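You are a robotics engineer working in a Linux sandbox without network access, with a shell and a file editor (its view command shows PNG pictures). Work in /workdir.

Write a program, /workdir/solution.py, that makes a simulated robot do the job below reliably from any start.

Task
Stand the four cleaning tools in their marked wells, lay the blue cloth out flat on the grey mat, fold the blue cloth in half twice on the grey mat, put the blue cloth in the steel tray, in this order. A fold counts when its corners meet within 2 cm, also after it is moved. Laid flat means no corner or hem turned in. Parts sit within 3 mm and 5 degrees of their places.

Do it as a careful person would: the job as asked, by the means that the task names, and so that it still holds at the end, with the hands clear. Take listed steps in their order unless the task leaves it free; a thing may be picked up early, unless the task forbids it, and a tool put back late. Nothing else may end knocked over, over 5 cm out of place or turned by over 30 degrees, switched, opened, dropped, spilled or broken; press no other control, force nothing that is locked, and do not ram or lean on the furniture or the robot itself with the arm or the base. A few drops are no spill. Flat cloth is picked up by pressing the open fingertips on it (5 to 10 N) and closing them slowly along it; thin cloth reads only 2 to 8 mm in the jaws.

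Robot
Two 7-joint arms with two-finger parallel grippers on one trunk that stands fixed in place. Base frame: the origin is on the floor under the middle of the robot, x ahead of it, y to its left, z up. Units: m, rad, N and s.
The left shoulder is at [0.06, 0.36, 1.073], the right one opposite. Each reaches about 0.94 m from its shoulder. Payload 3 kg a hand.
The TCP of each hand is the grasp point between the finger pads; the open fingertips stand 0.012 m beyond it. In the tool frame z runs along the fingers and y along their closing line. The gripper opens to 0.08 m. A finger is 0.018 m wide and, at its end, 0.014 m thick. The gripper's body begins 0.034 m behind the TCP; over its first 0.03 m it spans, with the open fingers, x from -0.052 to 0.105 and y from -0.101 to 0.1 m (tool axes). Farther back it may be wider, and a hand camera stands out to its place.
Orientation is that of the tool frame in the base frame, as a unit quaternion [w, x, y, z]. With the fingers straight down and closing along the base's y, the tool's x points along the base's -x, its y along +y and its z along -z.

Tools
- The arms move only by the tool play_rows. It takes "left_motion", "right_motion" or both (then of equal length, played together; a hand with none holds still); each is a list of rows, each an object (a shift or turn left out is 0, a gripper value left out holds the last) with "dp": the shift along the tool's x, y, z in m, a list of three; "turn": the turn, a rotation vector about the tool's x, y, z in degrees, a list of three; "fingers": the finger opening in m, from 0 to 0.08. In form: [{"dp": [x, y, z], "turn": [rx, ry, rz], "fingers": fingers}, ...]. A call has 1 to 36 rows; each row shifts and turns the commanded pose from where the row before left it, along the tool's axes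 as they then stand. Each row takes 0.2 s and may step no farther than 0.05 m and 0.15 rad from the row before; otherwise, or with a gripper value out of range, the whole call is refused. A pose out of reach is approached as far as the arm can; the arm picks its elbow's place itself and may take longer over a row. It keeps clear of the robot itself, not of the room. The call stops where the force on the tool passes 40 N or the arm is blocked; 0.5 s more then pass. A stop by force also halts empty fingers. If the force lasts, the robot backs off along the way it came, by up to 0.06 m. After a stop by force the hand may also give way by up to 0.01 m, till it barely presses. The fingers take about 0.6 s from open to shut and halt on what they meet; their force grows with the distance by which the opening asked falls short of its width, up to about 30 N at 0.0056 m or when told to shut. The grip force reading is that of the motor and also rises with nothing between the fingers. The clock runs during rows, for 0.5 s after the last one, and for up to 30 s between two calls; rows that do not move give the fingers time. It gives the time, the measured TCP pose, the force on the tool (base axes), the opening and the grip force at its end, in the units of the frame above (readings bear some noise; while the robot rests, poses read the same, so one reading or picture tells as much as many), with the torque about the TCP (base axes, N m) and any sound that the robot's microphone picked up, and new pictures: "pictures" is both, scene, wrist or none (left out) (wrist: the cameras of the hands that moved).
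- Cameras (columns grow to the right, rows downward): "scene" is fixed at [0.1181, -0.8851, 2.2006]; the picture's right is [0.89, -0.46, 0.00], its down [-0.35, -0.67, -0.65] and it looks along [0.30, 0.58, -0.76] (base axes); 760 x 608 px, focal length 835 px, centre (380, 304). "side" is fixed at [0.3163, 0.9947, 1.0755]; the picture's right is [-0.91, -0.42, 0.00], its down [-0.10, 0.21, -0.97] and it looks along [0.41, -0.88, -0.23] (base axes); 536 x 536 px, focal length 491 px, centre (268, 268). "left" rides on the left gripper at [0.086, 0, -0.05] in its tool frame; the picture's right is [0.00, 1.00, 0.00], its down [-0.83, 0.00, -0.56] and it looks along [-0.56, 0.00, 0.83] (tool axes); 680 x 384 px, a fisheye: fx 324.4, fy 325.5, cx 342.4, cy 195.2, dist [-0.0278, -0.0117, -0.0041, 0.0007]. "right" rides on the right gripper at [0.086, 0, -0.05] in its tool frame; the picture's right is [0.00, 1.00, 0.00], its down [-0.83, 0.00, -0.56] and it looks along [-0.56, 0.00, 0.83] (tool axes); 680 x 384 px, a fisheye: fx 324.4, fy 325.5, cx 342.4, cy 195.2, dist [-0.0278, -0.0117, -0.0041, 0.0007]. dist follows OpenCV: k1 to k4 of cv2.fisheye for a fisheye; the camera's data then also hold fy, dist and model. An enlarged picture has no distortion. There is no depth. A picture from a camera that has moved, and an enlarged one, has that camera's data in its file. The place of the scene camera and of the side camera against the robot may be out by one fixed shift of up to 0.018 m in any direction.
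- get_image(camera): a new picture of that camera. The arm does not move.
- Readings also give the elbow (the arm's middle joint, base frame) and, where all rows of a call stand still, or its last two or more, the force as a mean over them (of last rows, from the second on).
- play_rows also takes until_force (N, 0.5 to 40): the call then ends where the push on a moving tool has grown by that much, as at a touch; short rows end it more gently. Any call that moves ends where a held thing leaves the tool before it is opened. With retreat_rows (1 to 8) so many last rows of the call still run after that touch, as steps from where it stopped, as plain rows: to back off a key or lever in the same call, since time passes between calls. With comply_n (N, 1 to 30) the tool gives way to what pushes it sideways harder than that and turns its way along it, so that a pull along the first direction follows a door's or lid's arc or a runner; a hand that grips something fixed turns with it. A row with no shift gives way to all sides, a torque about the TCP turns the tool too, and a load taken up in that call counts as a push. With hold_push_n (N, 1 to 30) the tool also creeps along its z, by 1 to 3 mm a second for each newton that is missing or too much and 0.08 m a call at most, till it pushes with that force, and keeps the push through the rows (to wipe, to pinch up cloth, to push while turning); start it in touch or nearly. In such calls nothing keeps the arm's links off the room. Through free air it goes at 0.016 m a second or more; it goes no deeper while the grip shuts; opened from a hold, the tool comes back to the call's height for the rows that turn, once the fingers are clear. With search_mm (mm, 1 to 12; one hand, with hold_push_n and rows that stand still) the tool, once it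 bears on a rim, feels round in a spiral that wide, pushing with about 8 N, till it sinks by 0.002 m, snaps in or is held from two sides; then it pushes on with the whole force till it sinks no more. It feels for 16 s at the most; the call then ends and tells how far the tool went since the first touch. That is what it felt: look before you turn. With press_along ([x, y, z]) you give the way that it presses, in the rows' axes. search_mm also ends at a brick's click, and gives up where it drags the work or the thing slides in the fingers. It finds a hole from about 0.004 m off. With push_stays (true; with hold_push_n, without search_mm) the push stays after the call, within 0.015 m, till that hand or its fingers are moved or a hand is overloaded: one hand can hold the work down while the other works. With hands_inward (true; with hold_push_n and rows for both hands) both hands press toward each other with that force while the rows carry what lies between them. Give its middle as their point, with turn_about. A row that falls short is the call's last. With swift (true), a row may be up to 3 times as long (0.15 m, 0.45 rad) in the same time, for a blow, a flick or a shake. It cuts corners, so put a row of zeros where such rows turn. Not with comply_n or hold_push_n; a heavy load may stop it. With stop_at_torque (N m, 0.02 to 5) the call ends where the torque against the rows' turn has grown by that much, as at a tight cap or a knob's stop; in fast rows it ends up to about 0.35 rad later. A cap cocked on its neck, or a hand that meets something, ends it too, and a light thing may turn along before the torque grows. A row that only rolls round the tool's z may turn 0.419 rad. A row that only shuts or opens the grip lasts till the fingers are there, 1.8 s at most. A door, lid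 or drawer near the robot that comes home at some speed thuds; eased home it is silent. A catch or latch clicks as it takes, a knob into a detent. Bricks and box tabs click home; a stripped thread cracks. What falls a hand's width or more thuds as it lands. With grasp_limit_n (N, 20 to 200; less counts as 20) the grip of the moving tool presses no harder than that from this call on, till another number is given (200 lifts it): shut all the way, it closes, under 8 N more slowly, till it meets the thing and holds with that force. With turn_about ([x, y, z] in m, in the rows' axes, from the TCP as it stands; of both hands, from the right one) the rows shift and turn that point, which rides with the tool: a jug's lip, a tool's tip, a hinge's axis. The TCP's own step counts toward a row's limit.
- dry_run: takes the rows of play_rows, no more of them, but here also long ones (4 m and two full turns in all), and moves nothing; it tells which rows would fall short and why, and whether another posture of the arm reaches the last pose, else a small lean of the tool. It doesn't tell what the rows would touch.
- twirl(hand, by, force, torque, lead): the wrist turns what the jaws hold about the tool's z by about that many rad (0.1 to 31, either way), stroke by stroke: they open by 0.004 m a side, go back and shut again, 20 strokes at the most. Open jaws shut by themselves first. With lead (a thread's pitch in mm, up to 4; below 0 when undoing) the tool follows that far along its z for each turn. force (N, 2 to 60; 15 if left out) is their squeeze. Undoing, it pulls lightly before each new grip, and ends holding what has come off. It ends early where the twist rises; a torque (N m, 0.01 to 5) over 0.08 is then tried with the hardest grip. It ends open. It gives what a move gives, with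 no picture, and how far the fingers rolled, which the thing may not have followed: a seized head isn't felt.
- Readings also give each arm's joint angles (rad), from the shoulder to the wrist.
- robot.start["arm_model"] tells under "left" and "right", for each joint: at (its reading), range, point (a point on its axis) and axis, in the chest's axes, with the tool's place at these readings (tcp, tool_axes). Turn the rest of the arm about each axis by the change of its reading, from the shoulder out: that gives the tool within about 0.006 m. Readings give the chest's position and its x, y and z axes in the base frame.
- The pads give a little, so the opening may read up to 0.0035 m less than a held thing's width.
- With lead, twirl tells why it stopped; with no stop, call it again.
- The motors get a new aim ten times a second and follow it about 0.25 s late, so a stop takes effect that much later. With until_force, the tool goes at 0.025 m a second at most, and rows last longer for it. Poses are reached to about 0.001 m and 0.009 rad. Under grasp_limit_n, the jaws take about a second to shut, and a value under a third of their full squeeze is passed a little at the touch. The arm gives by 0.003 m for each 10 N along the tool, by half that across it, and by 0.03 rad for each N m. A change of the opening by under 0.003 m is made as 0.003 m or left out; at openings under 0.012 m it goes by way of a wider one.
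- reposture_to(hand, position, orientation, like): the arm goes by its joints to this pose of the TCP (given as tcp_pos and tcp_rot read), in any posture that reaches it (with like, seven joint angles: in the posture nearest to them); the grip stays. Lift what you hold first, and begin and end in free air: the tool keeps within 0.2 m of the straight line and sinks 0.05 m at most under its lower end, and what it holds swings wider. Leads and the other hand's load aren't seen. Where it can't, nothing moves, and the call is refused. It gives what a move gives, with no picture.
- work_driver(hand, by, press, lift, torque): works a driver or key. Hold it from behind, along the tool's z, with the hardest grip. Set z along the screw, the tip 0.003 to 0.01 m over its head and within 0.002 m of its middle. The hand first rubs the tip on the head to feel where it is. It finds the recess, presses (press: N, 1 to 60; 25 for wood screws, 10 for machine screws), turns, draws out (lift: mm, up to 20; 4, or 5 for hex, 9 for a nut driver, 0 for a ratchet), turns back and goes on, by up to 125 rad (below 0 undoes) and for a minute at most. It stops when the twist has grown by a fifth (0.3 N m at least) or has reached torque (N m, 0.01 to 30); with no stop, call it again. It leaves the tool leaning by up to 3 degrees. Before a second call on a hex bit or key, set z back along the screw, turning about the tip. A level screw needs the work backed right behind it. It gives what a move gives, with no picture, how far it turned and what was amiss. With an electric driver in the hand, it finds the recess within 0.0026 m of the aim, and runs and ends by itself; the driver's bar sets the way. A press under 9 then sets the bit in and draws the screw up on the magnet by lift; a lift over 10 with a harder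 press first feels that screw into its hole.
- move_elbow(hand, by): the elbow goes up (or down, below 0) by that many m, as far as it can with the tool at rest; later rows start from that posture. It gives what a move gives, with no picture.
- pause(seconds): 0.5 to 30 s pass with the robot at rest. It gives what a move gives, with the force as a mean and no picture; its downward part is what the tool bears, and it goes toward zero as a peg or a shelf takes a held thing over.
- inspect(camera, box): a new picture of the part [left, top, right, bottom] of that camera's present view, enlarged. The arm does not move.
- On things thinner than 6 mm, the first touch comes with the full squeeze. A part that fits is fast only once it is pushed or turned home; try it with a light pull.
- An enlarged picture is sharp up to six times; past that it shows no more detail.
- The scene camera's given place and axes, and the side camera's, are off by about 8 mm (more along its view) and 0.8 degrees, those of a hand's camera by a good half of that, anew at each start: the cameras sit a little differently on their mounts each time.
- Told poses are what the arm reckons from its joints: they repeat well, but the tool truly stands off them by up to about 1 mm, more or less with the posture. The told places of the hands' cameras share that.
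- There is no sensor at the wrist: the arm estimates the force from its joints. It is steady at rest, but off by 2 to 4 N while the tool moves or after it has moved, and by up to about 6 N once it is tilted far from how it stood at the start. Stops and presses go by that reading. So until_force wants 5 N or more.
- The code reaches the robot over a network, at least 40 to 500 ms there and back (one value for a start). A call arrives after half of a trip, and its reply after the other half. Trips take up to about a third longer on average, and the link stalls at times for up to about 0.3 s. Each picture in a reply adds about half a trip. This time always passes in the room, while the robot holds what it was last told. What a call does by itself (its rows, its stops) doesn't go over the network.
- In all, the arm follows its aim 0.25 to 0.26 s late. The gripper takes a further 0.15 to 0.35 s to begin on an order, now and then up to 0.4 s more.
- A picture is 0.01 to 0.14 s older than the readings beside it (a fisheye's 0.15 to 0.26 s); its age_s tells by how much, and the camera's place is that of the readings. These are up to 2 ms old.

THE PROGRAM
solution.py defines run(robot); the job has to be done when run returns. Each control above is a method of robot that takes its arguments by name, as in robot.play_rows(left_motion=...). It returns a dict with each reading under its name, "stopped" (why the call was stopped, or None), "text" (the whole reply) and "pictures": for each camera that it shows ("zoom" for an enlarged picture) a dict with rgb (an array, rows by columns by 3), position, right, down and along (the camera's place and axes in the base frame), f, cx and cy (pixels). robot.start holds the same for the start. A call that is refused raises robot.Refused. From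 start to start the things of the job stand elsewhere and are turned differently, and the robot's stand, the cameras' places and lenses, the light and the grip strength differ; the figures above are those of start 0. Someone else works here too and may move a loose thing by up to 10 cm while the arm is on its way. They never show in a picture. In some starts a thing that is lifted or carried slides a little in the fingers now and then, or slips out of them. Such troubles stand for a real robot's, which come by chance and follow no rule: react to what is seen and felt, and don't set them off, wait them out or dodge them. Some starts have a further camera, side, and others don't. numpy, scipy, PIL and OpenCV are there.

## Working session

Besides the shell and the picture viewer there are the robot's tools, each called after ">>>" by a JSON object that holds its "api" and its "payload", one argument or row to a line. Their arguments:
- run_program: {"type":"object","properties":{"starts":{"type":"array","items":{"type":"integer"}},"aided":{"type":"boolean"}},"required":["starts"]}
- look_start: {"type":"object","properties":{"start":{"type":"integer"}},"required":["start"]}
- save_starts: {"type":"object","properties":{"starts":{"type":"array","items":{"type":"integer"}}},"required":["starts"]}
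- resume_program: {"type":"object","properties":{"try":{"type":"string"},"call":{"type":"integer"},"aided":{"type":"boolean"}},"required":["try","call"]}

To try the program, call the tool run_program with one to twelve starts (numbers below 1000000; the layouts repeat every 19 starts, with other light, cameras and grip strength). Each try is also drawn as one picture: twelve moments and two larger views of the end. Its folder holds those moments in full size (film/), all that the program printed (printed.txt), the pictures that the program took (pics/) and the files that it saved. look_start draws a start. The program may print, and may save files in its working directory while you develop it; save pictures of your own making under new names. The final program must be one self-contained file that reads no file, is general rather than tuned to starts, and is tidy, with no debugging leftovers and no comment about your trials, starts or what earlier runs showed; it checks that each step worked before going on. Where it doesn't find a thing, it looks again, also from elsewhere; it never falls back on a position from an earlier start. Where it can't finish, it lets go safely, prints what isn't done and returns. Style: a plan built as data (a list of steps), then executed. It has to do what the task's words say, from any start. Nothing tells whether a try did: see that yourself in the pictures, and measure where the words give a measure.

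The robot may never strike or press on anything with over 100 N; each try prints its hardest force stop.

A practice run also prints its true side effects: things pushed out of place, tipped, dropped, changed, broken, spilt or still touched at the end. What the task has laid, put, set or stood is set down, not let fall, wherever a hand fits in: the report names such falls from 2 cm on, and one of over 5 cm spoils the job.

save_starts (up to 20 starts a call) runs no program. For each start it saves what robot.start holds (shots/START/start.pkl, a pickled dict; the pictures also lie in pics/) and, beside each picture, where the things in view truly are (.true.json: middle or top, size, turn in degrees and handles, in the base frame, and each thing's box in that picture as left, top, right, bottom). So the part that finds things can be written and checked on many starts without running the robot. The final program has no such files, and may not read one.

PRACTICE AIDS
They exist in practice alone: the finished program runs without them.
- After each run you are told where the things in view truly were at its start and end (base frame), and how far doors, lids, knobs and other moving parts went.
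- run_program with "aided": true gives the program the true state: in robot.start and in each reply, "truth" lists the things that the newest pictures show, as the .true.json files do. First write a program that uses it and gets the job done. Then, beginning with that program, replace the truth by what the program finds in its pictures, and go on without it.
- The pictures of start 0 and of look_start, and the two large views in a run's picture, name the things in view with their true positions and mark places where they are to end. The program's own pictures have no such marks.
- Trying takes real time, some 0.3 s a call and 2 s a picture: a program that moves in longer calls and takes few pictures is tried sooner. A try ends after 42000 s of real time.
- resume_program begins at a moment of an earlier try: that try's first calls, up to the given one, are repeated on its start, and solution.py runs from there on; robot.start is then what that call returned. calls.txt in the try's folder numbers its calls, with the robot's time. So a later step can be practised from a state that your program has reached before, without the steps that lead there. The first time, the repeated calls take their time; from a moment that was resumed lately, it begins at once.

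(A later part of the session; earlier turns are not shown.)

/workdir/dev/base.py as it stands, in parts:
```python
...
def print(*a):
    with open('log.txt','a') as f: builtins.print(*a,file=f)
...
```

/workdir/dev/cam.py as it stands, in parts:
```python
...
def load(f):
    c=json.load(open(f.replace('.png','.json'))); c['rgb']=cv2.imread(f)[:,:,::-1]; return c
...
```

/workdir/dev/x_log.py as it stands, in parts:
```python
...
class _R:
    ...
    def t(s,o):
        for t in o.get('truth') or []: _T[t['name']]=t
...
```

```bash
cd /workdir; cat dev/p/50_rack.py; cat dev/x_log.py dev/x_tools.py dev/l.sh dev/off.py
```

```text
# ---------------------------------------------------------------------------- standing the tools

TOOL_SEARCHES = (   # views, and the middle and reach of the area searched, from the middle of the mat
    ((Pose(vec(0.1, 0.26, 0.3), 90), Pose(vec(-0.12, 0.26, 0.3), 90), Pose(vec(-0.16, 0.35, 0.3), 0)),
     vec(0.05, 0.33, 0), (0.3, 0.18)),
    ((Pose(vec(0.02, 0.35, 0.32), 0), Pose(vec(0, 0.36, 0.32), -90), Pose(vec(-0.16, 0.36, 0.32), -90)),
     vec(0.05, 0.24, 0), (0.32, 0.32)),
    ((Pose(vec(-0.2, 0.05, 0.36), 0), Pose(vec(0, 0.05, 0.36), 0), Pose(vec(0, 0.1, 0.36), -90),
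      Pose(vec(0, 0.46, 0.36), 90), Pose(vec(-0.15, 0.5, 0.36), 0)),
     vec(0.05, 0.2, 0), (0.34, 0.55)),
)
CLOSE_VIEWS = (Pose(vec(0, 0.02, 0.19), -90), Pose(vec(0, 0, 0.19), 0), Pose(vec(0, -0.02, 0.19), 80))
ABOVE_RIM = (0.026, 1)  # the heights on a tool that show when it stands in its well
OVER_TOOLS = 0.15       # a height at which the fingers pass over all the tools
BODY = vec(-0.052, 0, -0.3), vec(0.105, 0.101, -0.034)


def clearance(pose, opening, points):
    """The least distance between the hand and some points; below 0 if one is inside."""
    local = (points - pose.at) @ pose.axes
    local[:, 1] = abs(local[:, 1])
    flare = 0.5 * np.clip(FINGERTIP - local[:, 2:], 0, 0.046) * Y
    finger = vec(-0.01, opening / 2, -0.034), vec(0.01, opening / 2 + 0.014, FINGERTIP) + flare
    gaps = [np.maximum(low - local, local - high) for low, high in (BODY, finger)]
    return min((np.linalg.norm(gap.clip(0), axis=1) + gap.max(1).clip(None, 0)).min() for gap in gaps)


def lowest(pose):
    """The height of the lowest corner of the hand's body."""
    return min((pose.at + pose.axes @ vec(end[0], 0, BODY[1][2]))[2] for end in BODY)


def setting_pose(goal, held, yaw):
    """The pose in which the hand gives a held tool a stance."""
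    plumb = Pose(np.zeros(3), yaw)
    axes = Rotation.align_vectors([goal.axis], [held.in_room(plumb).axis])[0].as_matrix() @ plumb.axes
    return Pose.of(goal.foot - axes @ held.foot, axes, yaw)


def distance_to_line(points, start, end):
    along = np.clip((points - start) @ (end - start) / np.sum((end - start) ** 2), 0, 1)
    return np.linalg.norm(points - start - np.outer(along, end - start), axis=1).min()


class Racking:
    """Stands the tools in their wells, with the left hand."""

    def __init__(self, arms, scene):
        self.arms, self.scene = arms, scene

    @property
    def pose(self):
        return self.arms.pose("left")

    def seat(self, tool):
        return Stance(self.scene.wells[tool] + WELL_FLOOR * Z, Z)

    def seated(self, tool):
        return tool in self.scene.stances and np.allclose(self.scene.stances[tool].foot, self.seat(tool).foot)

    def grounded(self, foot):
        """An upright stance on the bench, on the mat or on the plate that bears the wells."""
        wells = np.array(list(self.scene.wells.values()))
        on_plate = ((wells.min(0) - 0.035 < foot) & (foot < wells.max(0) + 0.035))[:2].all()
        on_mat = (abs(foot - self.scene.mat) < MAT_HALF)[:2].all()
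        return Stance(level(foot) + (WELL_FLOOR * on_plate + MAT_TOP * on_mat) * Z, Z)

    def obstacles(self, but):
        rims = [well + (tool.foot_radius + 0.0045) * heading(angle) + height * Z
                for tool, well in self.scene.wells.items() for angle in range(0, 360, 30) for height in (0.01, WELL_RIM)]
        return np.concatenate([self.scene.leaflet, rims] + [tool.surface(stance) for tool, stance
                                                            in self.scene.stances.items() if tool is not but])

    def travel(self, goal, fingers=None):
        """Goes over the tools to a pose, and turns only where the leaflet is well away."""
        line = self.scene.mat[0] + 0.1
        start, end = (pose.at_height(max(pose.at[2], OVER_TOOLS + 0.0015 * np.linalg.norm(pose.tilt)))
                      for pose in (self.pose, goal))
        way = [start] + [pose.moved(min(0, line - pose.at[0]) * X) for pose in (start, end)] + [end, goal]
        self.arms.follow({"left": way}, [1] * len(way), fingers)

    def feel_way(self, goal, force, step=0.005):
        """Goes slowly to a pose; tells whether the hand met something on the way."""
        count = int(np.linalg.norm(goal.at - self.pose.at) / step) + 1
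        return self.arms.play(self.arms.rows({"left": [goal]}, [count]), until_force=force) is not None

    def note(self, tool, views, grid):
        """Looks for a tool in some views; tells whether it was found."""
        seat = self.seat(tool)
        if best_match(views, tool, seat[None], ABOVE_RIM)[1] > 0.35:
            self.travel(Pose(seat.at(0.16), 80), WIDE_OPEN)
            if self.sight(tool, seat, 0.008, ABOVE_RIM):
                self.scene.stances[tool] = seat
                return True
        stance, score = find_tool(views, tool, grid)
        self.scene.stances.pop(tool, None)
        if score > 1.05:
            self.scene.stances[tool] = self.grounded(stance.foot) if stance.upright else stance
        return score > 1.05

    def find_tools(self):
        """Finds the tools that are not in their wells yet, from more and more places if need be."""
        mat, views = self.scene.mat, []
        missing = [tool for tool in TOOLS if not self.seated(tool)]
        for poses, middle, reach in TOOL_SEARCHES:
            if missing:
                self.travel(self.arms.in_reach("left", poses[0].moved(mat)), WIDE_OPEN)
                views += look_round(self.arms, "left", mat, poses)
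                missing = [tool for tool in missing if not self.note(tool, views, Grid(mat + middle, *reach, 0.004))]

    def inspect(self, tool):
        """Measures a fallen tool from close above it."""
        middle = level(self.scene.stances[tool].at(tool.length / 2))
        over = middle + min(0, self.scene.mat[0] + 0.1 - middle[0]) * X
        self.travel(self.arms.in_reach("left", CLOSE_VIEWS[0].moved(over)), WIDE_OPEN)
        if not self.note(tool, look_round(self.arms, "left", over, CLOSE_VIEWS), Grid(middle, 0.09, 0.09, 0.003)):
            raise Trouble(f"the {tool.name} is not where it was")

    def rate(self, pose, opening, stance, obstacles):
        """How good a pose is for taking or setting down a tool: by the room round the hand,
        the camera's sight of the tool and the turn of the wrist."""
        above = pose.moved(0.06 * Z)
        if not (self.arms.can_roll("left", pose) and all(self.arms.reaches("left", p) for p in (pose, above))):
            return -np.inf
        room = min(clearance(pose.moved(lift * Z), opening, obstacles) for lift in (0, 0.025, 0.06))
        sight = distance_to_line(obstacles, stance.foot + 0.03 * stance.axis, above.at + above.axes @ CAMERA)
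        return 100 * min(room, 0.008) + 10 * min(room, 0.02) + 10 * min(sight, 0.02) - abs(pose.yaw) / 1500

    def plan(self, tool):
        """(rating, pose for taking an upright tool, yaw for setting it into its well)."""
        stance, seat, obstacles, plans = self.scene.stances[tool], self.seat(tool), self.obstacles(tool), []
        for pitch in (0, 6, -6, 12, -12, 18, -18, 24, -24):
            grips = [Pose(stance.foot + tool.grip * Z, yaw).leant(pitch, yaw) for yaw in range(-195, 120, 15)]
            held = stance.in_hand(grips[0])
            taking, grip = max(((self.rate(grip, tool.opening, stance, obstacles), grip) for grip in grips),
                               key=itemgetter(0))
            setting, yaw = max((self.rate(setting_pose(seat, held, other.yaw), tool.opening, seat, obstacles)
                                - abs(other.yaw - grip.yaw) / 1500, other.yaw) for other in grips)
            plans.append((min(taking, setting) + 0.1 * max(taking, setting) - abs(pitch) / 80, grip, yaw))
        return max(plans, key=itemgetter(0))

    def sight(self, tool, stance, reach, heights=WHOLE):
        """Measures a tool again from where the hand is; gives None if it is not about there."""
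        view = self.arms.look("left")
        found = fit_level([view], tool, stance, heights, reach + 0.003)
        there = paint_match(view, tool, found[None], heights)[0] > 0.6 and apart(found.foot, stance.foot) < reach
        return found if there else None

    def take(self, tool, grip, opening, hover):
        """Grips a tool, feeling the way down from a height, and gives its stance in the hand."""
        stance = self.scene.stances[tool]
        held = stance.in_hand(grip)
        self.travel(grip.moved((hover + 0.02) * Z), WIDE_OPEN)
        stance = self.sight(tool, stance, 0.01)
        if not stance:
            raise Trouble(f"the {tool.name} is not where it was")
        grip = grip.to(stance.foot - grip.axes @ held.foot)
        self.arms.move({"left": grip.moved(hover * Z)}, fingers=opening)
        self.arms.set_fingers(["left"], opening)
        if self.feel_way(grip, 6) and self.pose.at[2] > min(grip.at[2] + 0.01, 0.03):
            raise Trouble(f"the hand met something on its way down to the {tool.name}")
        self.arms.set_fingers(["left"], 0)
        if not 0.004 < self.arms.opening("left") < opening - 0.008:
            raise Trouble(f"the fingers missed the {tool.name}")
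        return held

    def look_at_held(self, tool, held):
        """Checks that the tool is still in the hand; gives its stance there, and the view."""
        view = self.arms.look("left")
        if self.arms.opening("left") < 0.002:
            raise Trouble(f"the {tool.name} slipped out of the fingers")
        return fit_held(view, tool, self.pose, held), view

    def route(self, tool, held, end):
        """The lowest and shortest clear way for a held tool, from here to over a pose."""
        obstacles = self.obstacles(tool)

        def clear(start, goal):
            poses = [start.blend(goal, share) for share in np.linspace(0, 1, 20)]
            return all(clearance(pose, tool.opening - 0.016, obstacles) > 0.008
                       and distance_to_line(obstacles, held.in_room(pose).foot + tool.radius_above(0) * Z, pose.at)
                       > tool.radius_above(0) + 0.007 for pose in poses)

        for height in (0.038, 0.135):
            start, goal = (pose.moved((height - held.in_room(pose).foot[2]) * Z) for pose in (self.pose, end))
            shifts = sorted(Grid(np.zeros(3), 0.12, 0.12, 0.04).points.reshape(-1, 3), key=np.linalg.norm)
            for shift, share in itertools.product(shifts, (0.5, 0, 1)):
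                turned_so = start.blend(goal, share)
                via = turned_so.to(start.blend(goal, 0.5).at + shift)
                if self.arms.reaches("left", via) and clear(start, via) and clear(via, goal):
                    return [start, via, goal]
        return [start, start.blend(goal, 0.5), goal]

    def carry(self, tool, held, end):
        start, via, goal = self.route(tool, held, end)
        self.arms.move({"left": start}, 0.015)
        legs = [int(apart(one.at, other.at) / 0.02) + 1 for one, other in ((start, via), (via, goal))]
        self.arms.follow({"left": [via, goal]}, legs)

    def insert(self, tool, held, yaw):
        """Lowers the tool into its well, and aims anew after each touch of the rim.
        Gives the tool's stance in the hand, and whether it went in."""
        seat = self.seat(tool)
        for miss in (0 * X, 0 * X, *(0.0015 * heading(yaw + turn) for turn in (0, 180, 90, 270))):
            held, _ = self.look_at_held(tool, held)
            self.arms.move({"left": setting_pose(seat, held, yaw).moved(0.028 * Z)}, 0.015)
            held, view = self.look_at_held(tool, held)
            foot = fit_level([view], tool, held.in_room(self.pose), (0, 0.03)).foot
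            well, _ = find_well([view], tool, seat.foot, (0.003, 0.003), 0.0002, level(view.camera()[0] - foot))
            self.arms.move({"left": self.pose.moved(level(well - foot) + miss - 0.004 * Z)}, 0.002)
            self.feel_way(self.pose.moved((WELL_FLOOR - 0.003 - held.in_room(self.pose).foot[2]) * Z), 9, 0.003)
            if held.in_room(self.pose).foot[2] < WELL_FLOOR + 0.007:
                return held, True
            self.arms.move({"left": self.pose.moved(0.014 * Z)}, 0.007)
        return held, False

    def let_go(self, tool):
        self.arms.set_fingers(["left"], tool.opening)
        self.arms.move({"left": self.pose.moved(0.06 * Z)}, 0.02)
        self.arms.set_fingers(["left"], WIDE_OPEN)

    def stand_in_well(self, tool, grip, yaw):
        origin = self.scene.stances[tool]
        held = self.take(tool, grip, tool.opening, 0.05)
        self.carry(tool, held, setting_pose(self.seat(tool), held, yaw))
        held, went_in = self.insert(tool, held, yaw)
        if not went_in:
            back = setting_pose(origin, held, grip.yaw)
            self.carry(tool, held, back)
            self.feel_way(back.moved(-0.01 * Z), 6)
        self.let_go(tool)
        if not self.sight(tool, self.seat(tool), 0.008, ABOVE_RIM):
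            raise Trouble(f"the {tool.name} did not go into its well")
        self.scene.stances[tool] = self.seat(tool)

    def grips_on_fallen(self, tool, stance, heights, pitches):
        """(rating, grip, opening) for grips across a fallen tool."""
        obstacles = self.obstacles(tool)
        for height, turn, pitch in itertools.product(heights, range(-360, 361, 180), pitches):
            at, yaw = stance.at(height), bearing(stance.axis) + turn
            grip = Pose(level(at) + max(at[2], 0.018) * Z, yaw).leant(pitch, yaw)
            opening = 2 * tool.radius_near(height) + 0.018
            if lowest(grip) > 0.006:
                rating = min(self.rate(grip, opening, stance, obstacles), 0.8)
                yield rating - abs(height - 0.035) - abs(pitch) / 900, grip, opening

    def places_on_mat(self, tool):
        """(rating, stance) for standing a tool on the mat, or laying it where it can be stood up from."""
        obstacles = self.obstacles(tool)
        for x, y in itertools.product((-0.12, -0.04), (0.06, 0, -0.06)):
            spot = self.scene.mat + vec(x, y, MAT_TOP)
            room = min(0.15, distance_to_line(obstacles, spot, spot + 0.01 * X)) - 0.1 * abs(y) + 0.01 * x
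            yield 0.4 + room, Stance(spot, Z)
            for turn in (-90, 90):
                axis = heading(bearing(spot - SHOULDER["left"]) + turn)
                lying = Stance(spot + tool.radius_above(0) * Z - tool.length / 2 * axis, axis)
                if any(rating > 0.6 and lying.in_hand(grip).axis[0] < 0
                       for rating, grip, _ in self.grips_on_fallen(tool, lying, [tool.grip], [-42])):
                    yield room, lying

    def rescues(self, tool):
        """Ways to take a fallen tool to the mat, as (rating, grip, opening, pose for letting go).
        It is stood up where the grip allows that, and else laid down to be gripped anew."""
        stance, places = self.scene.stances[tool], list(self.places_on_mat(tool))
        grips = self.grips_on_fallen(tool, stance, (tool.grip, 0.045, 0.03, 0.012), (0, 17, -14, -28, -42))
        for (rating, grip, opening), (bonus, goal) in itertools.product([g for g in grips if g[0] > -2], places):
            held, outward = stance.in_hand(grip), bearing(goal.foot - SHOULDER["left"])
            for end in (setting_pose(goal, held, outward + turn) for turn in (-90, 90)):
                if lowest(end) > 0.006 and np.linalg.norm(end.tilt) < 55 and self.arms.reaches("left", end):
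                    yield rating + bonus, grip, opening, end

    def rescue(self, tool):
        self.inspect(tool)
        if self.scene.stances[tool].upright:
            return
        rating, grip, opening, end = max(self.rescues(tool), key=itemgetter(0), default=(-np.inf,) * 4)
        if rating < -1:
            raise Trouble(f"there is no room to take the fallen {tool.name}")
        held = self.take(tool, grip, opening, 0.11)
        self.arms.move({"left": self.pose.moved(0.06 * Z)}, 0.015)
        self.travel(end.moved(0.025 * Z))
        self.feel_way(end.moved(-0.01 * Z), 6, 0.003)
        stance = held.in_room(self.pose)
        self.scene.stances[tool] = self.grounded(stance.foot) if stance.upright else stance
        self.arms.move({"left": self.pose.moved(0.001 * Z)})
        self.arms.set_fingers(["left"], min(WIDE_OPEN, opening + 0.02))
        self.arms.move({"left": self.pose.moved(-0.05 * self.pose.axes[:, 2])}, 0.015)

    def next_move(self):
        waiting = [tool for tool in self.scene.stances if not self.seated(tool)]
        fallen = [tool for tool in waiting if not self.scene.stances[tool].upright]
        plans = [(tool, *self.plan(tool)) for tool in waiting if tool not in fallen]
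        tool, rating, grip, yaw = max(plans, key=lambda plan: min(plan[1], 1.1) - plan[0].length,
                                      default=(None, -1, None, None))
        if fallen and (rating < 0 or max((way[0] for way in self.rescues(fallen[0])), default=0) > 0.45):
            self.rescue(fallen[0])
        elif rating < 0:
            raise Trouble(f"there is no room to take the {tool.name}")
        else:
            self.stand_in_well(tool, grip, yaw)

    def stand_all(self):
        self.find_tools()
        for _ in range(3 * len(TOOLS)):
            if not all(map(self.seated, self.scene.stances)):
                self.next_move()
        missing = [tool.name for tool in TOOLS if not self.seated(tool)]
        if missing:
            raise Trouble(f"the {missing[0]} is not in its well")

    def recover(self):
        """Frees the hand after trouble, without letting anything fall."""
        if self.arms.opening("left") > 0.003 and self.arms.reply["left_grasp_force"] > 10:
            self.feel_way(self.pose.at_height(0.015), 6)
        self.arms.set_fingers(["left"], np.clip(self.arms.opening("left") + 0.016, 0.04, WIDE_OPEN))
        self.arms.rise(["left"], OVER_TOOLS + 0.03)
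import pickle,traceback,functools
np.set_printoptions(precision=4,suppress=True,linewidth=200)
_L=open('log.txt','w'); _A=[]; _V=[]; _N=[0]
def LOG(*a): print(f"[{_N[0]} {_A[0].reply['time_s']:.0f}s]" if _A else '',*a,file=_L,flush=True)
def _f(x):
    if isinstance(x,Tool): return x.name
    if isinstance(x,Pose): return f'P({x.at} y{x.yaw:.0f} t{x.tilt[:2].round(1)})'
    if isinstance(x,Stance): return f'S({x.foot} {np.round(x.axis,3)})' if x.foot.ndim==1 else 'Ss'
    if isinstance(x,View): return f'V{x.n}'
    if isinstance(x,(tuple,list)): return '('+', '.join(_f(y) for y in x[:6])+')'
    if isinstance(x,dict): return '{'+', '.join(f'{_f(k)}:{_f(y)}' for k,y in x.items())+'}'
    if isinstance(x,(float,np.floating)): return f'{x:.4f}'
    if isinstance(x,np.ndarray): return str(x) if x.size<9 else 'arr'
    if isinstance(x,(str,int,bool,np.bool_)) or x is None: return str(x)
    return '.'
def TRUTH(name):
    return _T.get(name)
_T={}
class _R:
    def __init__(s,r): s.r=r; s.start=r.start; s.Refused=r.Refused; s.t(r.start)
    def t(s,o):
        for t in o.get('truth') or []: _T[t['name']]=t
    def __getattr__(s,n):
        f=getattr(s.r,n)
        def g(**k):
            _N[0]+=1; o=f(**k); s.t(o)
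            if o.get('stopped'): LOG('   STOP',o['stopped'][:110])
            for l in o['text'].split('\n'):
                if 'sound' in l.lower() or 'short' in l or 'reach' in l or 'heard' in l: LOG('   TEXT',l[:200])
            return o
        return g
def watch(owner,*names):
    for n in names:
        f=owner[n] if isinstance(owner,dict) else getattr(owner,n)
        def mk(f,n):
            @functools.wraps(f)
            def g(*a,**k):
                try: r=f(*a,**k)
                except Trouble as e: LOG(n,_f(a),'TROUBLE',e); raise
                x=''
                for t in a:
                    if isinstance(t,Tool) and TRUTH(t.name): x=f" | true {TRUTH(t.name)['centre']} tilt {TRUTH(t.name).get('tilt')}"
                LOG(n,_f([y for y in a if _f(y)!='.']),'->',_f(r),x); return r
            return g
        if isinstance(owner,dict): owner[n]=mk(f,n)
        else: setattr(owner,n,mk(f,n))
_vi=View.__init__
def _vinit(s,arms,hand,picture):
    _vi(s,arms,hand,picture); s.n=_N[0]
    _V.append(dict(n=s.n,hand=hand,pic={k:v for k,v in picture.items() if k!='rgb'},axes=s.tool_axes,at=arms.pose(hand).at,yaw=arms.pose(hand).yaw,mount=dict(arms.mount),grey=dict(arms.grey),bench=arms.bench_height,opening=arms.opening(hand),truth=dict(_T)))
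View.__init__=_vinit
_ai=Arms.__init__
def _ainit(s,robot): _ai(s,_R(robot)); _A.append(s)
Arms.__init__=_ainit
def guarded(f,*a):
    try: f(*a)
    except Exception as e: LOG(traceback.format_exc()); print('EXC',repr(e))
    pickle.dump(_V,open('views.pkl','wb'))
watch(globals(),'find_mat','calibrate','find_tool')
watch(Racking,'sight','feel_way','take','look_at_held','route','insert','rescue','recover')
_fw=find_well
def find_well(v,t,c,*a):
    r=_fw(v,t,c,*a)
    if len(a)>2: LOG('   well',np.round((r[0]-c)[:2]*1e3,1),round(r[1],2))
    return r
_fl=fit_level
def fit_level(v,t,s,h=WHOLE,*a):
    r=_fl(v,t,s,h,*a)
    if h==(0,0.03): LOG('   foot',r.foot,'shift',np.round((r.foot-s.foot)[:2]*1e3,1))
    return r
_sf=Arms.set_fingers
def _sf2(s,h,o,**k):
    _sf(s,h,o,**k)
    if o==0: LOG('   fingers',o,'->',[(s.opening(x),s.reply[x+'_grasp_force']) for x in h],_f(s.pose(h[0])))
Arms.set_fingers=_sf2
def prelude(arms,scene,R):
    rng=np.random.default_rng(int(scene.mat[0]*1e6)); todo=[TOOLS[k] for k in rng.permutation(4)[:1]]; old=Racking.carry
    def carry(s,tool,held,end):
        if tool not in todo or not all(x.upright for x in scene.stances.values()): return old(s,tool,held,end)
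        todo.remove(tool)
        start,via,goal=s.route(tool,held,end); arms.move({'left':start},0.015)
        legs=[int(apart(a.at,b.at)/0.02)+1 for a,b in ((start,via),(via,goal))]
        rows=arms.rows({'left':[via,goal]},legs); k=rng.integers(0,max(1,len(rows['left'])-3)); rows['left'][k]['fingers']=0.05
        arms.play(rows); LOG('TEST DROP',tool.name,k,len(rows['left'])); raise Trouble('test drop '+tool.name)
    Racking.carry=carry
def main(robot):
    arms=Arms(robot); scene=Scene(); survey(arms,scene); LOG('bench',arms.bench_height,arms.mount); R=Racking(arms,scene); prelude(arms,scene,R)
    for k in range(6):
        try: R.stand_all(); print('OK'); break
        except Trouble as e: print('TROUBLE',e); LOG('TROUBLE',e); R.recover()
def run(robot): guarded(main,robot)
#!/bin/bash
# l.sh RUN_startS [pattern]
grep -v '^\[.*\] plan\|find_well\|^  File\|^    \|^Traceback' runs/$1/log.txt | grep -E "${2:-.}" | sed 's/ 0\./ ./g; s/-0\./-./g; s/\[0\./[./g; s/  */ /g' | cut -c1-${3:-260}
import glob,pickle,sys,numpy as np,cv2
np.set_printoptions(precision=4,suppress=True,linewidth=170)
for _f in sorted(glob.glob('/workdir/dev/p/*.py')): exec(compile(open(_f).read(),_f,'exec'))
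class FR:
    def __init__(s,start): s.start=start
def mkview(a,hand,pic,axes):
    v=View.__new__(View); v.arms,v.hand,v.picture,v.tool_axes=a,hand,pic,axes; v.rgb=np.asarray(pic['rgb'],np.float32); return v
def load029(s):
    out,truth=pickle.load(open(f'/workdir/runs/029_start{s}/views.pkl','rb'))
    a=Arms(FR({})); return a,[mkview(a,h,p,ax) for t,h,p,ax,tx,j in out],{t['name']:t for t in truth},out
def show(ims,cols=3,path='/workdir/dev/o.jpg'):
    ims=[np.clip(i,0,255).astype(np.uint8) for i in ims]; ims=[i if i.ndim==3 else np.dstack([i]*3) for i in ims]
    h=max(i.shape[0] for i in ims); w=max(i.shape[1] for i in ims); R=(len(ims)+cols-1)//cols
    o=np.zeros((R*(h+2),cols*(w+2),3),np.uint8)
    for k,i in enumerate(ims): o[k//cols*(h+2):k//cols*(h+2)+i.shape[0],k%cols*(w+2):k%cols*(w+2)+i.shape[1]]=i
    cv2.imwrite(path,o[...,::-1],[1,88])
S029=[1,4,5,6,9,12,15,18]
def cal029(s):
    a,V,T,out=load029(s); m=find_mat(V[:1])
    calibrate(a,'right',[v for v in V[1:] if v.hand=='right'],m); m=calibrate(a,'left',[v for v in V[1:] if v.hand=='left'],m)
    return a,V,T,m
def loadrun(run):
    """views of a logged run, by call number"""
    import json,os
    out={}; files=[]
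    for f in sorted(glob.glob(f'/workdir/runs/{run}/pics/*.json')):
        if f.endswith('.true.json'): continue
        j=json.load(open(f)); files.append([f[:-5]+'.png',np.r_[j['position'],j['along'],j['f']/1000]])
    for d in pickle.load(open(f'/workdir/runs/{run}/views.pkl','rb')):
        key=np.r_[d['pic']['position'],d['pic']['along'],d['pic']['f']/1000]
        c=[f for f in files if abs(f[1]-key).max()<1e-5]
        if not c or not os.path.exists(c[0][0]): continue
        files=[f for f in files if f is not c[0]]
        a=Arms(FR({})); a.mount=d['mount']; a.grey=d['grey']; a.bench_height=d['bench']
        v=mkview(a,d['hand'],{**d['pic'],'rgb':cv2.imread(c[0][0])[...,::-1]},d['axes']); v.pose=Pose.of(d['at'],d['axes'],d['yaw']); v.truth=d['truth']; v.opening=d['opening']; v.n=d['n']; v.file=c[0][0]; out[d['n']]=v
    return out
```

```bash
cd /workdir; cat > dev/fn.py <<'E'
import ast,sys
f=sys.argv[1]; s=open(f).read(); t=ast.parse(s)
last={}
for n in ast.walk(t):
    if isinstance(n,ast.FunctionDef) and n.name in sys.argv[2:]: last[n.name]=n
for k in sys.argv[2:]:
    if k in last: print(ast.get_source_segment(s,last[k]));print()
E
python3 dev/fn.py dev/base.py closing pinch2 ; python3 dev/fn.py dev/base2.py layflat scoop release laypath; python3 dev/fn.py dev/base5.py ironflat; python3 dev/fn.py dev/base9.py flat2 edgeC spin; python3 dev/fn.py dev/base7.py fold1d; python3 dev/fn.py dev/base8.py flip4; python3 dev/fn.py dev/base4.py park
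```

```text
def closing(w,step=0.004):
    fs=list(np.arange(w-step,SHUT[0]+0.0035,-step))+[SHUT[0]]*4 if not SHUT[0] else list(np.arange(w-step,0.0119,-step))+[SHUT[0]]*5
    return [{'fingers':float(f),'dp':[0.00002*(-1)**i,0,0]} for i,f in enumerate(fs)]

def pinch2(b,site,w,tail,push,pics='wrist',tries=3,step=0.004):
    """site(h)-> hem point, inward n, R"""
    todo=list(site(None)); G={}
    for t in range(tries):
        for h in todo:
            p,n,R=site(h); G[h]=(p+(tail+w/2)*n,R)
        b.go(**{h:(G[h][0]+0.775*Z,G[h][1],w) for h in todo})
        b.go(**{h:(G[h][0]+0.757*Z,G[h][1],w) for h in todo},step=0.01)
        for k in range(3):
            play(b,**both(todo,[{}]*4),hold_push_n=push)
            if min(b.last[h+'_force'][2] for h in todo)>push-2: break
        st(b.last,'press',todo)
        st(drive(b,{h:closing(w,step) for h in todo},pics,hold_push_n=push),'close',todo)
        print('PINCH',t,w,tail,push,{h:b.last[h+'_opening'] for h in todo})
        todo=[h for h in todo if b.last[h+'_opening']<0.0008]
        if not todo: return G
        b.go(**{h:(G[h][0]+0.775*Z,G[h][1],w) for h in todo},step=0.01)

def layflat(b,w=0.04,tail=-0.003,push=8,inset=0.014,unfold=True):
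    robot=b.r; C=corners(b); m=matc(robot)
    e=unit(C[3]-C[0]); n=np.array([e[1],-e[0],0]); yaw=yawof(e)-90
    Rr=ori(yaw+90); Rl=ori(yaw-90)
    q,d=C[2]+0.02*n,0.07*n
    if unfold:
        b.go(right=(q+0.9*Z,Rr,0.0),left=(V(m[0]-0.2,m[1],1.0),Rl,w))
        b.go(right=(q+0.758*Z,Rr))
        play(b,right_motion=[{}]*4,hold_push_n=5)
        drive(b,{'right':[{'dp':(Rr.T@d/7).tolist()}]*7},hold_push_n=5)
        b.go(right=(q+d+0.81*Z,Rr,w),step=0.02)
    def site(h):
        if h is None: return LR
        C=corners(b); e=unit(C[3]-C[0]); n=np.array([e[1],-e[0],0]); s=1 if h=='left' else -1
        return C[3 if s>0 else 0]-s*(0.014 if h=='left' else inset)*e,n,ori(yawof(e)-90-90*s)
    b.go(**{h:(site(h)[0]+0.82*Z,site(h)[2]) for h in LR})
    G=pinch2(b,site,w,tail,push,pics='none' if 0 else 'wrist')
    if not G: return
    pr,pl=G['right'][0],G['left'][0]
    d=np.linalg.norm(pr-pl)/2; y=m[1]-0.02
    path2(b,{'right':[(pr+0.8*Z,Rr),(pr+0.03*n+1.04*Z,Rr)],'left':[(pl+0.8*Z,Rl),(pl+0.03*n+1.04*Z,Rl)]},[3,9])
    if min(b.last[h+'_opening'] for h in LR)<0.0005: return
    Rr=ori(90);Rl=ori(-90); used=w+tail
    x=m[0]+0.115; x1=m[0]-0.17+used; z0=0.754+0.265-used
    W={'right':[],'left':[]}
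    for (xx,zz) in [(m[0]-0.1,1.04),(x,z0+0.035),(x,z0),(x-0.08,z0-0.07),(x-0.16,z0-0.145),(x1+0.025,0.782),(x1,0.759)]:
        for h,s in(('right',-1),('left',1)):
            p=V(xx,y+s*d,zz); W[h].append((p,reach(h,p,-90*s)))
    path2(b,W,[9,8,1,4,4,4,3])
    Rs={'right':Rr,'left':Rl}
    play(b,**both(LR,[{}]*4),hold_push_n=5); k=int(w/0.005)
    drive(b,{h:[{'dp':(Rs[h].T@V(-0.003,0,0)).tolist(),'fingers':0.005*(i+1)} for i in range(k)]+[{}] for h in LR},hold_push_n=5)
    st(path2(b,{h:[(b.pose(h)[0]+0.03*Z,None),(b.pose(h)[0]+0.15*Z,None)] for h in LR},[2,3],'wrist'),'FLAT')
    return True

def scoop(b,S,w,tail,shift,push,pics='wrist'):
    """S: {hand:(edge point, inward n, R)}"""
    hs=list(S); G={h:S[h][0]+(tail+w/2)*S[h][1] for h in hs}
    b.go(**{h:(G[h]+0.785*Z,S[h][2],w) for h in hs})
    b.go(**{h:(G[h]+0.758*Z,S[h][2],w) for h in hs},step=0.01)
    for k in range(4):
        play(b,**both(hs,[{}]*4),hold_push_n=push)
        if min(b.last[h+'_force'][2] for h in hs)>push-2: break
    rows={}
    for h in hs:
        rows[h]=[]; f0=w
        for i,f in enumerate([r['fingers'] for r in closing(w)]):
            d=(f0-f)*shift*S[h][1]+0.00002*(-1)**i*S[h][1]; f0=f
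            rows[h].append({'fingers':float(f),'dp':(S[h][2].T@d).tolist()})
    return drive(b,rows,pics,hold_push_n=push)

def release(b,hs,u,mode):
    """u: direction of the lay"""
    if mode=='iron':
        play(b,**both(hs,[{}]*4),hold_push_n=5)
        drive(b,{h:[{'dp':(b.pose(h)[1].T@(0.003*u)).tolist(),'fingers':0.005*(i+1)} for i in range(8)]+[{}] for h in hs},hold_push_n=5)
    elif mode=='push':
        drive(b,{h:[{'fingers':0.05}] for h in hs})
        path2(b,{h:[(b.pose(h)[0]+0.004*Z,None),(b.pose(h)[0]+0.004*Z+0.045*u,None)] for h in hs},[1,4])
    else: drive(b,{h:[{'fingers':0.04}] for h in hs})
    return path2(b,{h:[(b.pose(h)[0]+0.03*Z,None),(b.pose(h)[0]+0.17*Z,None)] for h in hs},[2,4],'wrist')

def laypath(L,ramp=0.06):
    """(distance before the end, fingertip height) pairs, rows"""
    return [(L+ramp,L+0.012),(L,L-0.012),(0.03,0.028),(0.0,0.004)],[5,7,3]

def ironflat(b,force):
    C=corners(b); e=unit(C[3]-C[0]); n=np.array([e[1],-e[0],0])
    P={'left':C[3]-0.012*e+0.016*n,'right':C[0]+0.012*e+0.016*n}
    b.go(**{h:(P[h]+0.79*Z,None,0.0) for h in LR}); b.go(**{h:(P[h]+0.76*Z,None) for h in LR},step=0.015)
    press(b,LR,force); play(b,**both(LR,[{}]*3),hold_push_n=force)
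    b.go(**{h:(P[h]+0.82*Z,None) for h in LR})

def flat2(b,m):
    for k in range(3):
        if not layflat(b,unfold=k==0): return
        ironflat(b,15); rel(b,'ironed',X,Y,m); C=corners(b)
        if min(np.linalg.norm(C[i]-C[i-1]) for i in range(4))>0.2585: return True

def edgeC(b,m,o,u,g,depth,over,th,flip=0,test=False,th1=14,ye=None,ramp=0.02):
    h='right'; T=m+V(0.145,-0.325,0); ye=m[1]-0.53; Qe=V(m[0]-0.105,ye-over+0.096,0); K=Qe-0.096*Y
    if not test:
        o=C3(b)[[0,1]].mean(0)*XY; Q=o+0.067*(g-u); turn=(-90-yawof(u-g)+180)%360-180; park(b,m,['left'])
        b.go(right=(Q+0.9*Z,ori(120)))
        Q1=V(Qe[0],Q[1]-0.12,0); y0=90-turn
        b.go(**{h:(Q+0.84*Z,ori(y0),0.07)}); b.go(**{h:(Q+0.762*Z,None)},step=0.02); press(b,[h],5)
        rows=b.rows(Q,ori(y0),Q1,ori(90),10)+b.rows(Q1,ori(90),Qe,ori(90),20)
        st(drive(b,{h:rows},hold_push_n=5),'slid',[h]); b.go(**{h:(b.pose(h)[0]+0.06*Z,None)},step=0.02,pictures='wrist')
        rel(b,'slid',X,Y,K); C=C3(b); K=V(C[:,0].mean(),C[:,1].mean(),0)
    R=ori2(0,th,90); G=K+depth*Y+0.742*Z; z=R[:,2]
    st(path2(b,{h:[(K+V(0,-0.05,0.92),ori(0),0.05),(K+V(0,-0.07,0.86),R),(G-0.07*z,R)]},[4,4,4],'wrist'),'pre',[h]); print(b.last['right_joint angles'],b.last['right_elbow'])
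    st(b.go(right=(G,R),step=0.015,pictures='wrist'),'at',[h]); rel(b,'at',X,Y,K); peek(b,G,0.25)
    st(drive(b,{h:[{'fingers':0.0}]},'wrist'),'clamp',[h]); rel(b,'clamp',X,Y,K)
    L=0.193-depth; Rm=ori2(0,45 if not flip else 0,90)
    st(path2(b,{h:[(G+0.03*Z+0.003*Y,R),(G+0.11*Z+0.045*Y,ori2(0,55,90)),(G+(L+0.04)*Z+(L-0.05)*Y,Rm)]},[3,6,8]),'hang',[h]); rel(b,'hang',X,Y,K); peek(b,G+(L-0.04)*(Y+Z),0.3)
    a=-135 if not flip else 135; d=dirv(a); y=-45 if not flip else 45
    E=T+(0.096-depth-0.004)*d; W=[]
    for back,hh,t in [(L-0.02+ramp,L+0.035,50),(L-0.02+ramp,L-0.002,50),(L-0.03,L-0.03,48),(0.06,0.066,33),(0.025,0.036,22),(0,0.022,th1)]:
        W.append((E-back*d+(0.746+hh)*Z,ori2(y,t,a+180)))
    st(path2(b,{h:W[:3]},[10,3,2]),'touch',[h]); peek(b,T+0.82*Z,0.3); print(b.last['right_joint angles'])
    st(path2(b,{h:W[3:]},[6,3,3],'wrist'),'in',[h]); rel(b,'in',X,Y,T); peek(b,T+0.78*Z,0.3)
    drive(b,{h:[{'fingers':0.035}]})
    path2(b,{h:[(E+0.774*Z,None),(E+0.035*d+0.774*Z,None),(E+0.04*d+0.83*Z,None),(T+V(-0.12,0,0.92),ori(0))]},[1,5,3,5],'wrist'); rel(b,'TRAY',X,Y,T); peek(b,T+0.75*Z,0.3)

def spin(b,h,Q,Q1,turn,y0,force=5,w=0.07):
    b.go(**{h:(Q+0.84*Z,ori(y0),w)}); b.go(**{h:(Q+0.762*Z,None)},step=0.02); press(b,[h],force)
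    p,R=b.pose(h); n=int(abs(turn)/6)+1; rows=[]
    for k in range(n):
        rows.append({'dp':(ori(y0+turn*k/n).T@(Q1-Q)/n).tolist(),'turn':[0,0,-turn/n]})
    drive(b,{h:rows},hold_push_n=force); b.go(**{h:(b.pose(h)[0]+0.06*Z,None)},step=0.02)

def fold1d(b,m,sg,w=0.04,inset=0.016,bias=0.002):
    """sg=+1: open side far"""
    def site(h):
        if h is None: return LR
        C=corners(b); e=unit(C[2]-C[1]); n=np.array([e[1],-e[0],0]); s=1 if h=='left' else -1
        p=(C[2] if s>0 else C[1])-(0.138-sg*bias)*n-s*inset*e
        return p,n,reach(h,p+0.755*Z,yawof(e)-90-90*s,0.708)
    b.go(**{h:(site(h)[0]+0.82*Z,site(h)[2]) for h in LR})
    G=pinch2(b,site,w,-w/2,8,pics='none')
    if not G: return
    d=np.linalg.norm(G['left'][0]-G['right'][0])/2+0.001
    st(path2(b,{h:[(G[h][0]+0.79*Z,None),(G[h][0]+0.89*Z,None)] for h in LR},[3,6]),'hang')
    if min(b.last[h+'_opening'] for h in LR)<0.0005: return
    u=sg*X; S=m+V(-0.1,-0.03,0); E=S-0.049*u; W={h:[] for h in LR}
    pts,ns=laypath(0.138-w/2,0.03)
    for back,hh in pts:
        for h,s in(('right',-1),('left',1)):
            p=E+back*u+s*d*Y+(0.7548+hh)*Z; W[h].append((p,reach(h,p,-90*s,0.708)))
    st(path2(b,W,[9]+ns),'laid1')
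    release(b,LR,-u,'push'); rel(b,'FOLD1',u,Y,S); gaps(b,'FOLD1')
    return True

def flip4(b,m,sgn,w,s,drop,dither=0,h='left',off=0.069,over=0.0,roll=0):
    """sgn +1: the left end is taken"""
    G,B=([2,3],[0,1]) if sgn>0 else ([0,1],[2,3])
    C=C3(b)*XY; g=unit(C[G].mean(0)-C[B].mean(0)); u=-sgn*np.array([-g[1],g[0],0]); o=C[B].mean(0)
    K=C[G].mean(0); K=K+(max(C[G]@g)-K@g)*g; P=K-off*u; y=yawof(u)
    R0=ori(y); Rs=ori2(y,np.degrees(drop/(w+0.014)),yawof(-g))
    park(b,m,['right']); b.go(**{h:(P+0.9*Z,Rs,w)})
    st(scoop(b,{h:(P,-g,Rs)},w,-0.005,0.5,8,pics='none'),'scoop',[h]); rel(b,'closed',u,g,o)
    e=w-0.005; p=b.pose(h)[0]*XY; r=0.138-e
    arc=lambda a:(s-r*(1-np.cos(np.radians(a))),0.762+0.85*r*np.sin(np.radians(a)))
    zt=0.762+0.85*r
    pts=[arc(a) for a in (15,30,50,70,90)] if s<0.005 else [(-0.003,0.785),((s-0.04)/2,(0.785+zt)/2+0.01),(s-0.04,zt),((s-0.04+s-r)/2,zt+0.003),arc(90)]
    st(path2(b,{h:[(p+a*g+z*Z,R0) for a,z in pts]},[2]*5),'top',[h]); rel(b,'top',u,g,o)
    o=C3(b)[B].mean(0)*XY
    q=o-off*u+(e-over)*g
    A=lambda a:q+r*(1+np.cos(np.radians(a)))*g+(0.762+0.85*r*np.sin(np.radians(a)))*Z
    if dither:
        W=[(A(110),R0),(A(130),R0),(A(145),R0)]+[(A(145)+(q+0.772*Z-A(145))*min(1,k/6)+dither*(-1)**k*u*(k<9),R0) for k in range(1,10)]; ns=[2,1,1]+[2]*9
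    else: W=[(A(a),R0) for a in (110,130,150)]+[(q+0.772*Z,None)]; ns=[2,1,1,4]
    st(path2(b,{h:W},ns),'down',[h]); rel(b,'down',u,g,o)
    drive(b,{h:[{'fingers':0.04}]})
    path2(b,{h:[(q+0.776*Z,None),(q+0.774*Z-(e+0.015)*g,None),(q+0.83*Z-(e+0.015)*g,None)]},[1,6,3],'wrist'); rel(b,'FOLD2',u,g,o)
    return o,u,g

def park(b,m,hs=LR):
    P={'left':(m+V(-0.2,0.25,1.02),ori(-45)),'right':(m+V(-0.15,-0.42,1.02),ori(45))}
    b.go(**{h:P[h] for h in hs})
```

View /workdir/start0/pics/000_scene.png

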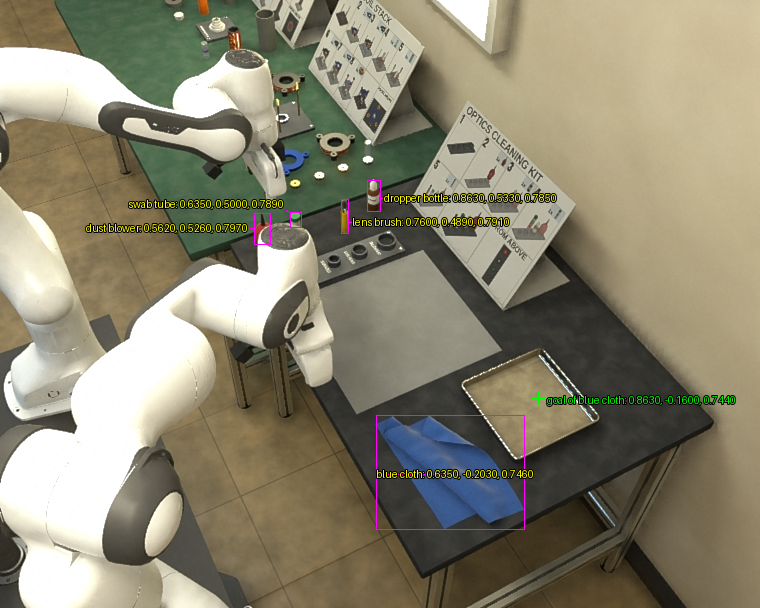

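```bash
cd /workdir; ls runs | tr '\n' ' ' | cut -c1-3000; echo; du -sh runs; df -h /workdir | tail -1; python3 - <<'E'
import json,glob
for s in range(19):
    f=glob.glob(f'shots/{s}/pics/*scene.true.json') or glob.glob(f'shots/{s}/pics/*.true.json')
    j=json.load(open(f[0]))
    T=j if isinstance(j,list) else j.get('things',j)
    d={t['name']:t for t in T}
    if s==0: print([ (k,v) for k,v in d.items() if 'cloth' in k or 'tray' in k or 'mat' in k])
    m=[v for k,v in d.items() if 'mat' in k][0]; c=d.get('blue cloth'); t=[v for k,v in d.items() if 'tray' in k]
    import numpy as np
    mc=np.array(m.get('centre') or m.get('top'))[:2]
    print(s,mc,np.round(np.array(c['own_corners'])[:,:2]-mc,3).tolist() if c else None, (np.round(np.array(t[0].get('centre') or t[0].get('top'))[:2]-mc,3),t[0].get('turn')) if t else None)
E
```

```text
002_start0 003_start0 004_start0 004_start3 004_start5 005_start0 005_start1 005_start3 005_start4 005_start5 005_start7 006_start0 006_start1 006_start3 006_start4 006_start5 006_start6 006_start7 006_start9 007_start0 007_start1 007_start2 007_start3 007_start4 007_start5 007_start6 007_start7 007_start8 007_start9 008_start3 009_start0 009_start1 009_start3 009_start4 009_start5 009_start7 010_start0 010_start1 010_start10 010_start11 010_start2 010_start3 010_start4 010_start5 010_start6 010_start7 010_start8 010_start9 011_start0 011_start1 011_start3 011_start9 012_start0 012_start1 012_start10 012_start12 012_start2 012_start3 012_start4 012_start5 012_start6 012_start7 012_start8 012_start9 013_start0 013_start1 013_start10 013_start13 013_start16 013_start2 013_start3 013_start5 013_start6 013_start7 013_start8 013_start9 014_start0 014_start1 014_start11 014_start12 014_start14 014_start15 014_start2 014_start3 014_start5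 014_start7 014_start8 014_start9 015_start0 015_start11 015_start12 015_start14 015_start18 015_start2 015_start3 015_start4 015_start5 015_start7 015_start8 015_start9 016_start1 016_start11 016_start12 016_start14 016_start15 016_start16 016_start17 016_start18 016_start5 016_start7 016_start8 016_start9 017_start0 017_start1 017_start10 017_start11 017_start2 017_start3 017_start4 017_start5 017_start6 017_start7 017_start8 017_start9 018_start0 018_start1 018_start11 018_start14 018_start2 018_start3 018_start4 018_start5 018_start6 018_start7 018_start8 018_start9 019_start0 019_start1 019_start11 019_start14 019_start2 019_start3 019_start4 019_start5 019_start6 019_start7 019_start8 019_start9 020_start0 020_start1 020_start11 020_start14 020_start2 020_start3 020_start4 020_start5 020_start6 020_start7 020_start8 020_start9 021_start0 021_start1 021_start11 021_start14 021_start2 021_start3 021_start4 021_start5 021_start6 021_start7 021_start8 021_start9 022_start0 022_start1 022_start11 022_start14 022_start2 022_start3 022_start4 022_start5 022_start6 022_start7 022_start8 022_start9 023_start0 023_start1 023_start11 023_start14 023_start2 023_start3 023_start4 023_start5 023_start6 023_start7 023_start8 023_start9 024_start0 024_start1 024_start11 024_start14 024_start2 024_start3 024_start4 024_start5 024_start6 024_start7 024_start8 024_start9 025_start0 025_start1 025_start11 025_start14 025_start2 025_start3 025_start4 025_start5 025_start6 025_start7 025_start8 025_start9 026_start1 026_start5 026_start6 027_start0 027_start1 027_start11 027_start14 027_start2 027_start3 027_start4 027_start5 027_start6 027_start7 027_start8 027_start9 028_start0 028_start16 028_start4 029_start1 029_start12 029_start15 029_start18 029_start4 029_start5 029_start6 029_start9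 030_start0 030_start1 030_start12 030_start18 030_start5 030_start6 031_start0 032_start0 032_start1 032_start10 032_start12 032_start2 032_start3 032_start4 032_start5 032_start6 032_start7 032_start8 032_start9 033_start11 033_start13 033_start14

2.5G	runs
/dev/vda        252G  4.0G   78G   5% /
[('blue cloth', {'name': 'blue cloth', 'centre': [0.635, -0.203, 0.746], 'corners': [[0.561, -0.05, 0.741], [0.568, -0.313, 0.741], [0.723, -0.351, 0.741], [0.667, -0.087, 0.748]], 'top_z': 0.763, 'own_corners': [[0.568, -0.313, 0.741], [0.723, -0.351, 0.741], [0.626, -0.121, 0.749], [0.561, -0.05, 0.741]], 'lies_open': 0.51, 'box': [376, 415, 524, 529]}), ('grey mat', {'name': 'grey mat', 'top': [0.718, 0.165, 0.742], 'size': [0.35, 0.36], 'yaw': -90.0}), ('steel tray', {'name': 'steel tray', 'top': [0.863, -0.16, 0.744], 'size': [0.204, 0.204], 'yaw': -90.0})]
0 [0.718 0.165] [[-0.15, -0.478], [0.005, -0.516], [-0.092, -0.286], [-0.157, -0.215]] (array([ 0.145, -0.325]), None)
1 [0.668 0.215] [[-0.176, -0.475], [-0.024, -0.521], [-0.107, -0.287], [-0.167, -0.211]] (array([ 0.145, -0.325]), None)
2 [0.718 0.065] [[-0.215, -0.459], [-0.071, -0.527], [-0.12, -0.283], [-0.168, -0.199]] (array([ 0.145, -0.325]), None)
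3 [0.718 0.165] [[-0.204, -0.451], [-0.059, -0.518], [-0.109, -0.274], [-0.159, -0.191]] (array([ 0.145, -0.325]), None)
4 [0.718 0.065] [[-0.157, -0.48], [0.0, -0.508], [-0.111, -0.285], [-0.179, -0.217]] (array([ 0.145, -0.325]), None)
5 [0.568 0.115] [[-0.205, -0.443], [-0.047, -0.48], [-0.142, -0.25], [-0.206, -0.177]] (array([ 0.145, -0.325]), None)
6 [0.768 0.115] [[-0.208, -0.452], [-0.053, -0.489], [-0.149, -0.26], [-0.213, -0.188]] (array([ 0.145, -0.325]), None)
7 [0.618 0.065] [[-0.135, -0.47], [0.023, -0.49], [-0.098, -0.273], [-0.171, -0.209]] (array([ 0.145, -0.325]), None)
8 [0.618 0.065] [[-0.169, -0.469], [-0.009, -0.478], [-0.143, -0.269], [-0.22, -0.209]] (array([ 0.145, -0.325]), None)
9 [0.668 0.165] [[-0.209, -0.442], [-0.067, -0.513], [-0.11, -0.268], [-0.157, -0.184]] (array([ 0.145, -0.325]), None)
10 [0.718 0.065] [[-0.171, -0.461], [-0.012, -0.475], [-0.141, -0.263], [-0.215, -0.2]] (array([ 0.145, -0.325]), None)
11 [0.668 0.115] [[-0.192, -0.433], [-0.041, -0.482], [-0.116, -0.242], [-0.179, -0.169]] (array([ 0.145, -0.325]), None)
12 [0.568 0.115] [[-0.204, -0.459], [-0.063, -0.532], [-0.103, -0.287], [-0.15, -0.201]] (array([ 0.145, -0.325]), None)
13 [0.718 0.065] [[-0.201, -0.468], [-0.048, -0.511], [-0.136, -0.279], [-0.196, -0.204]] (array([ 0.145, -0.325]), None)
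14 [0.618 0.165] [[-0.15, -0.458], [0.006, -0.498], [-0.085, -0.265], [-0.149, -0.193]] (array([ 0.145, -0.325]), None)
15 [0.668 0.115] [[-0.204, -0.456], [-0.055, -0.515], [-0.118, -0.274], [-0.173, -0.194]] (array([ 0.145, -0.325]), None)
16 [0.668 0.065] [[-0.174, -0.492], [-0.019, -0.53], [-0.111, -0.299], [-0.175, -0.226]] (array([ 0.145, -0.325]), None)
17 [0.668 0.115] [[-0.19, -0.473], [-0.037, -0.523], [-0.115, -0.285], [-0.173, -0.208]] (array([ 0.145, -0.325]), None)
18 [0.568 0.065] [[-0.217, -0.443], [-0.061, -0.479], [-0.159, -0.25], [-0.224, -0.178]] (array([ 0.145, -0.325]), None)
```

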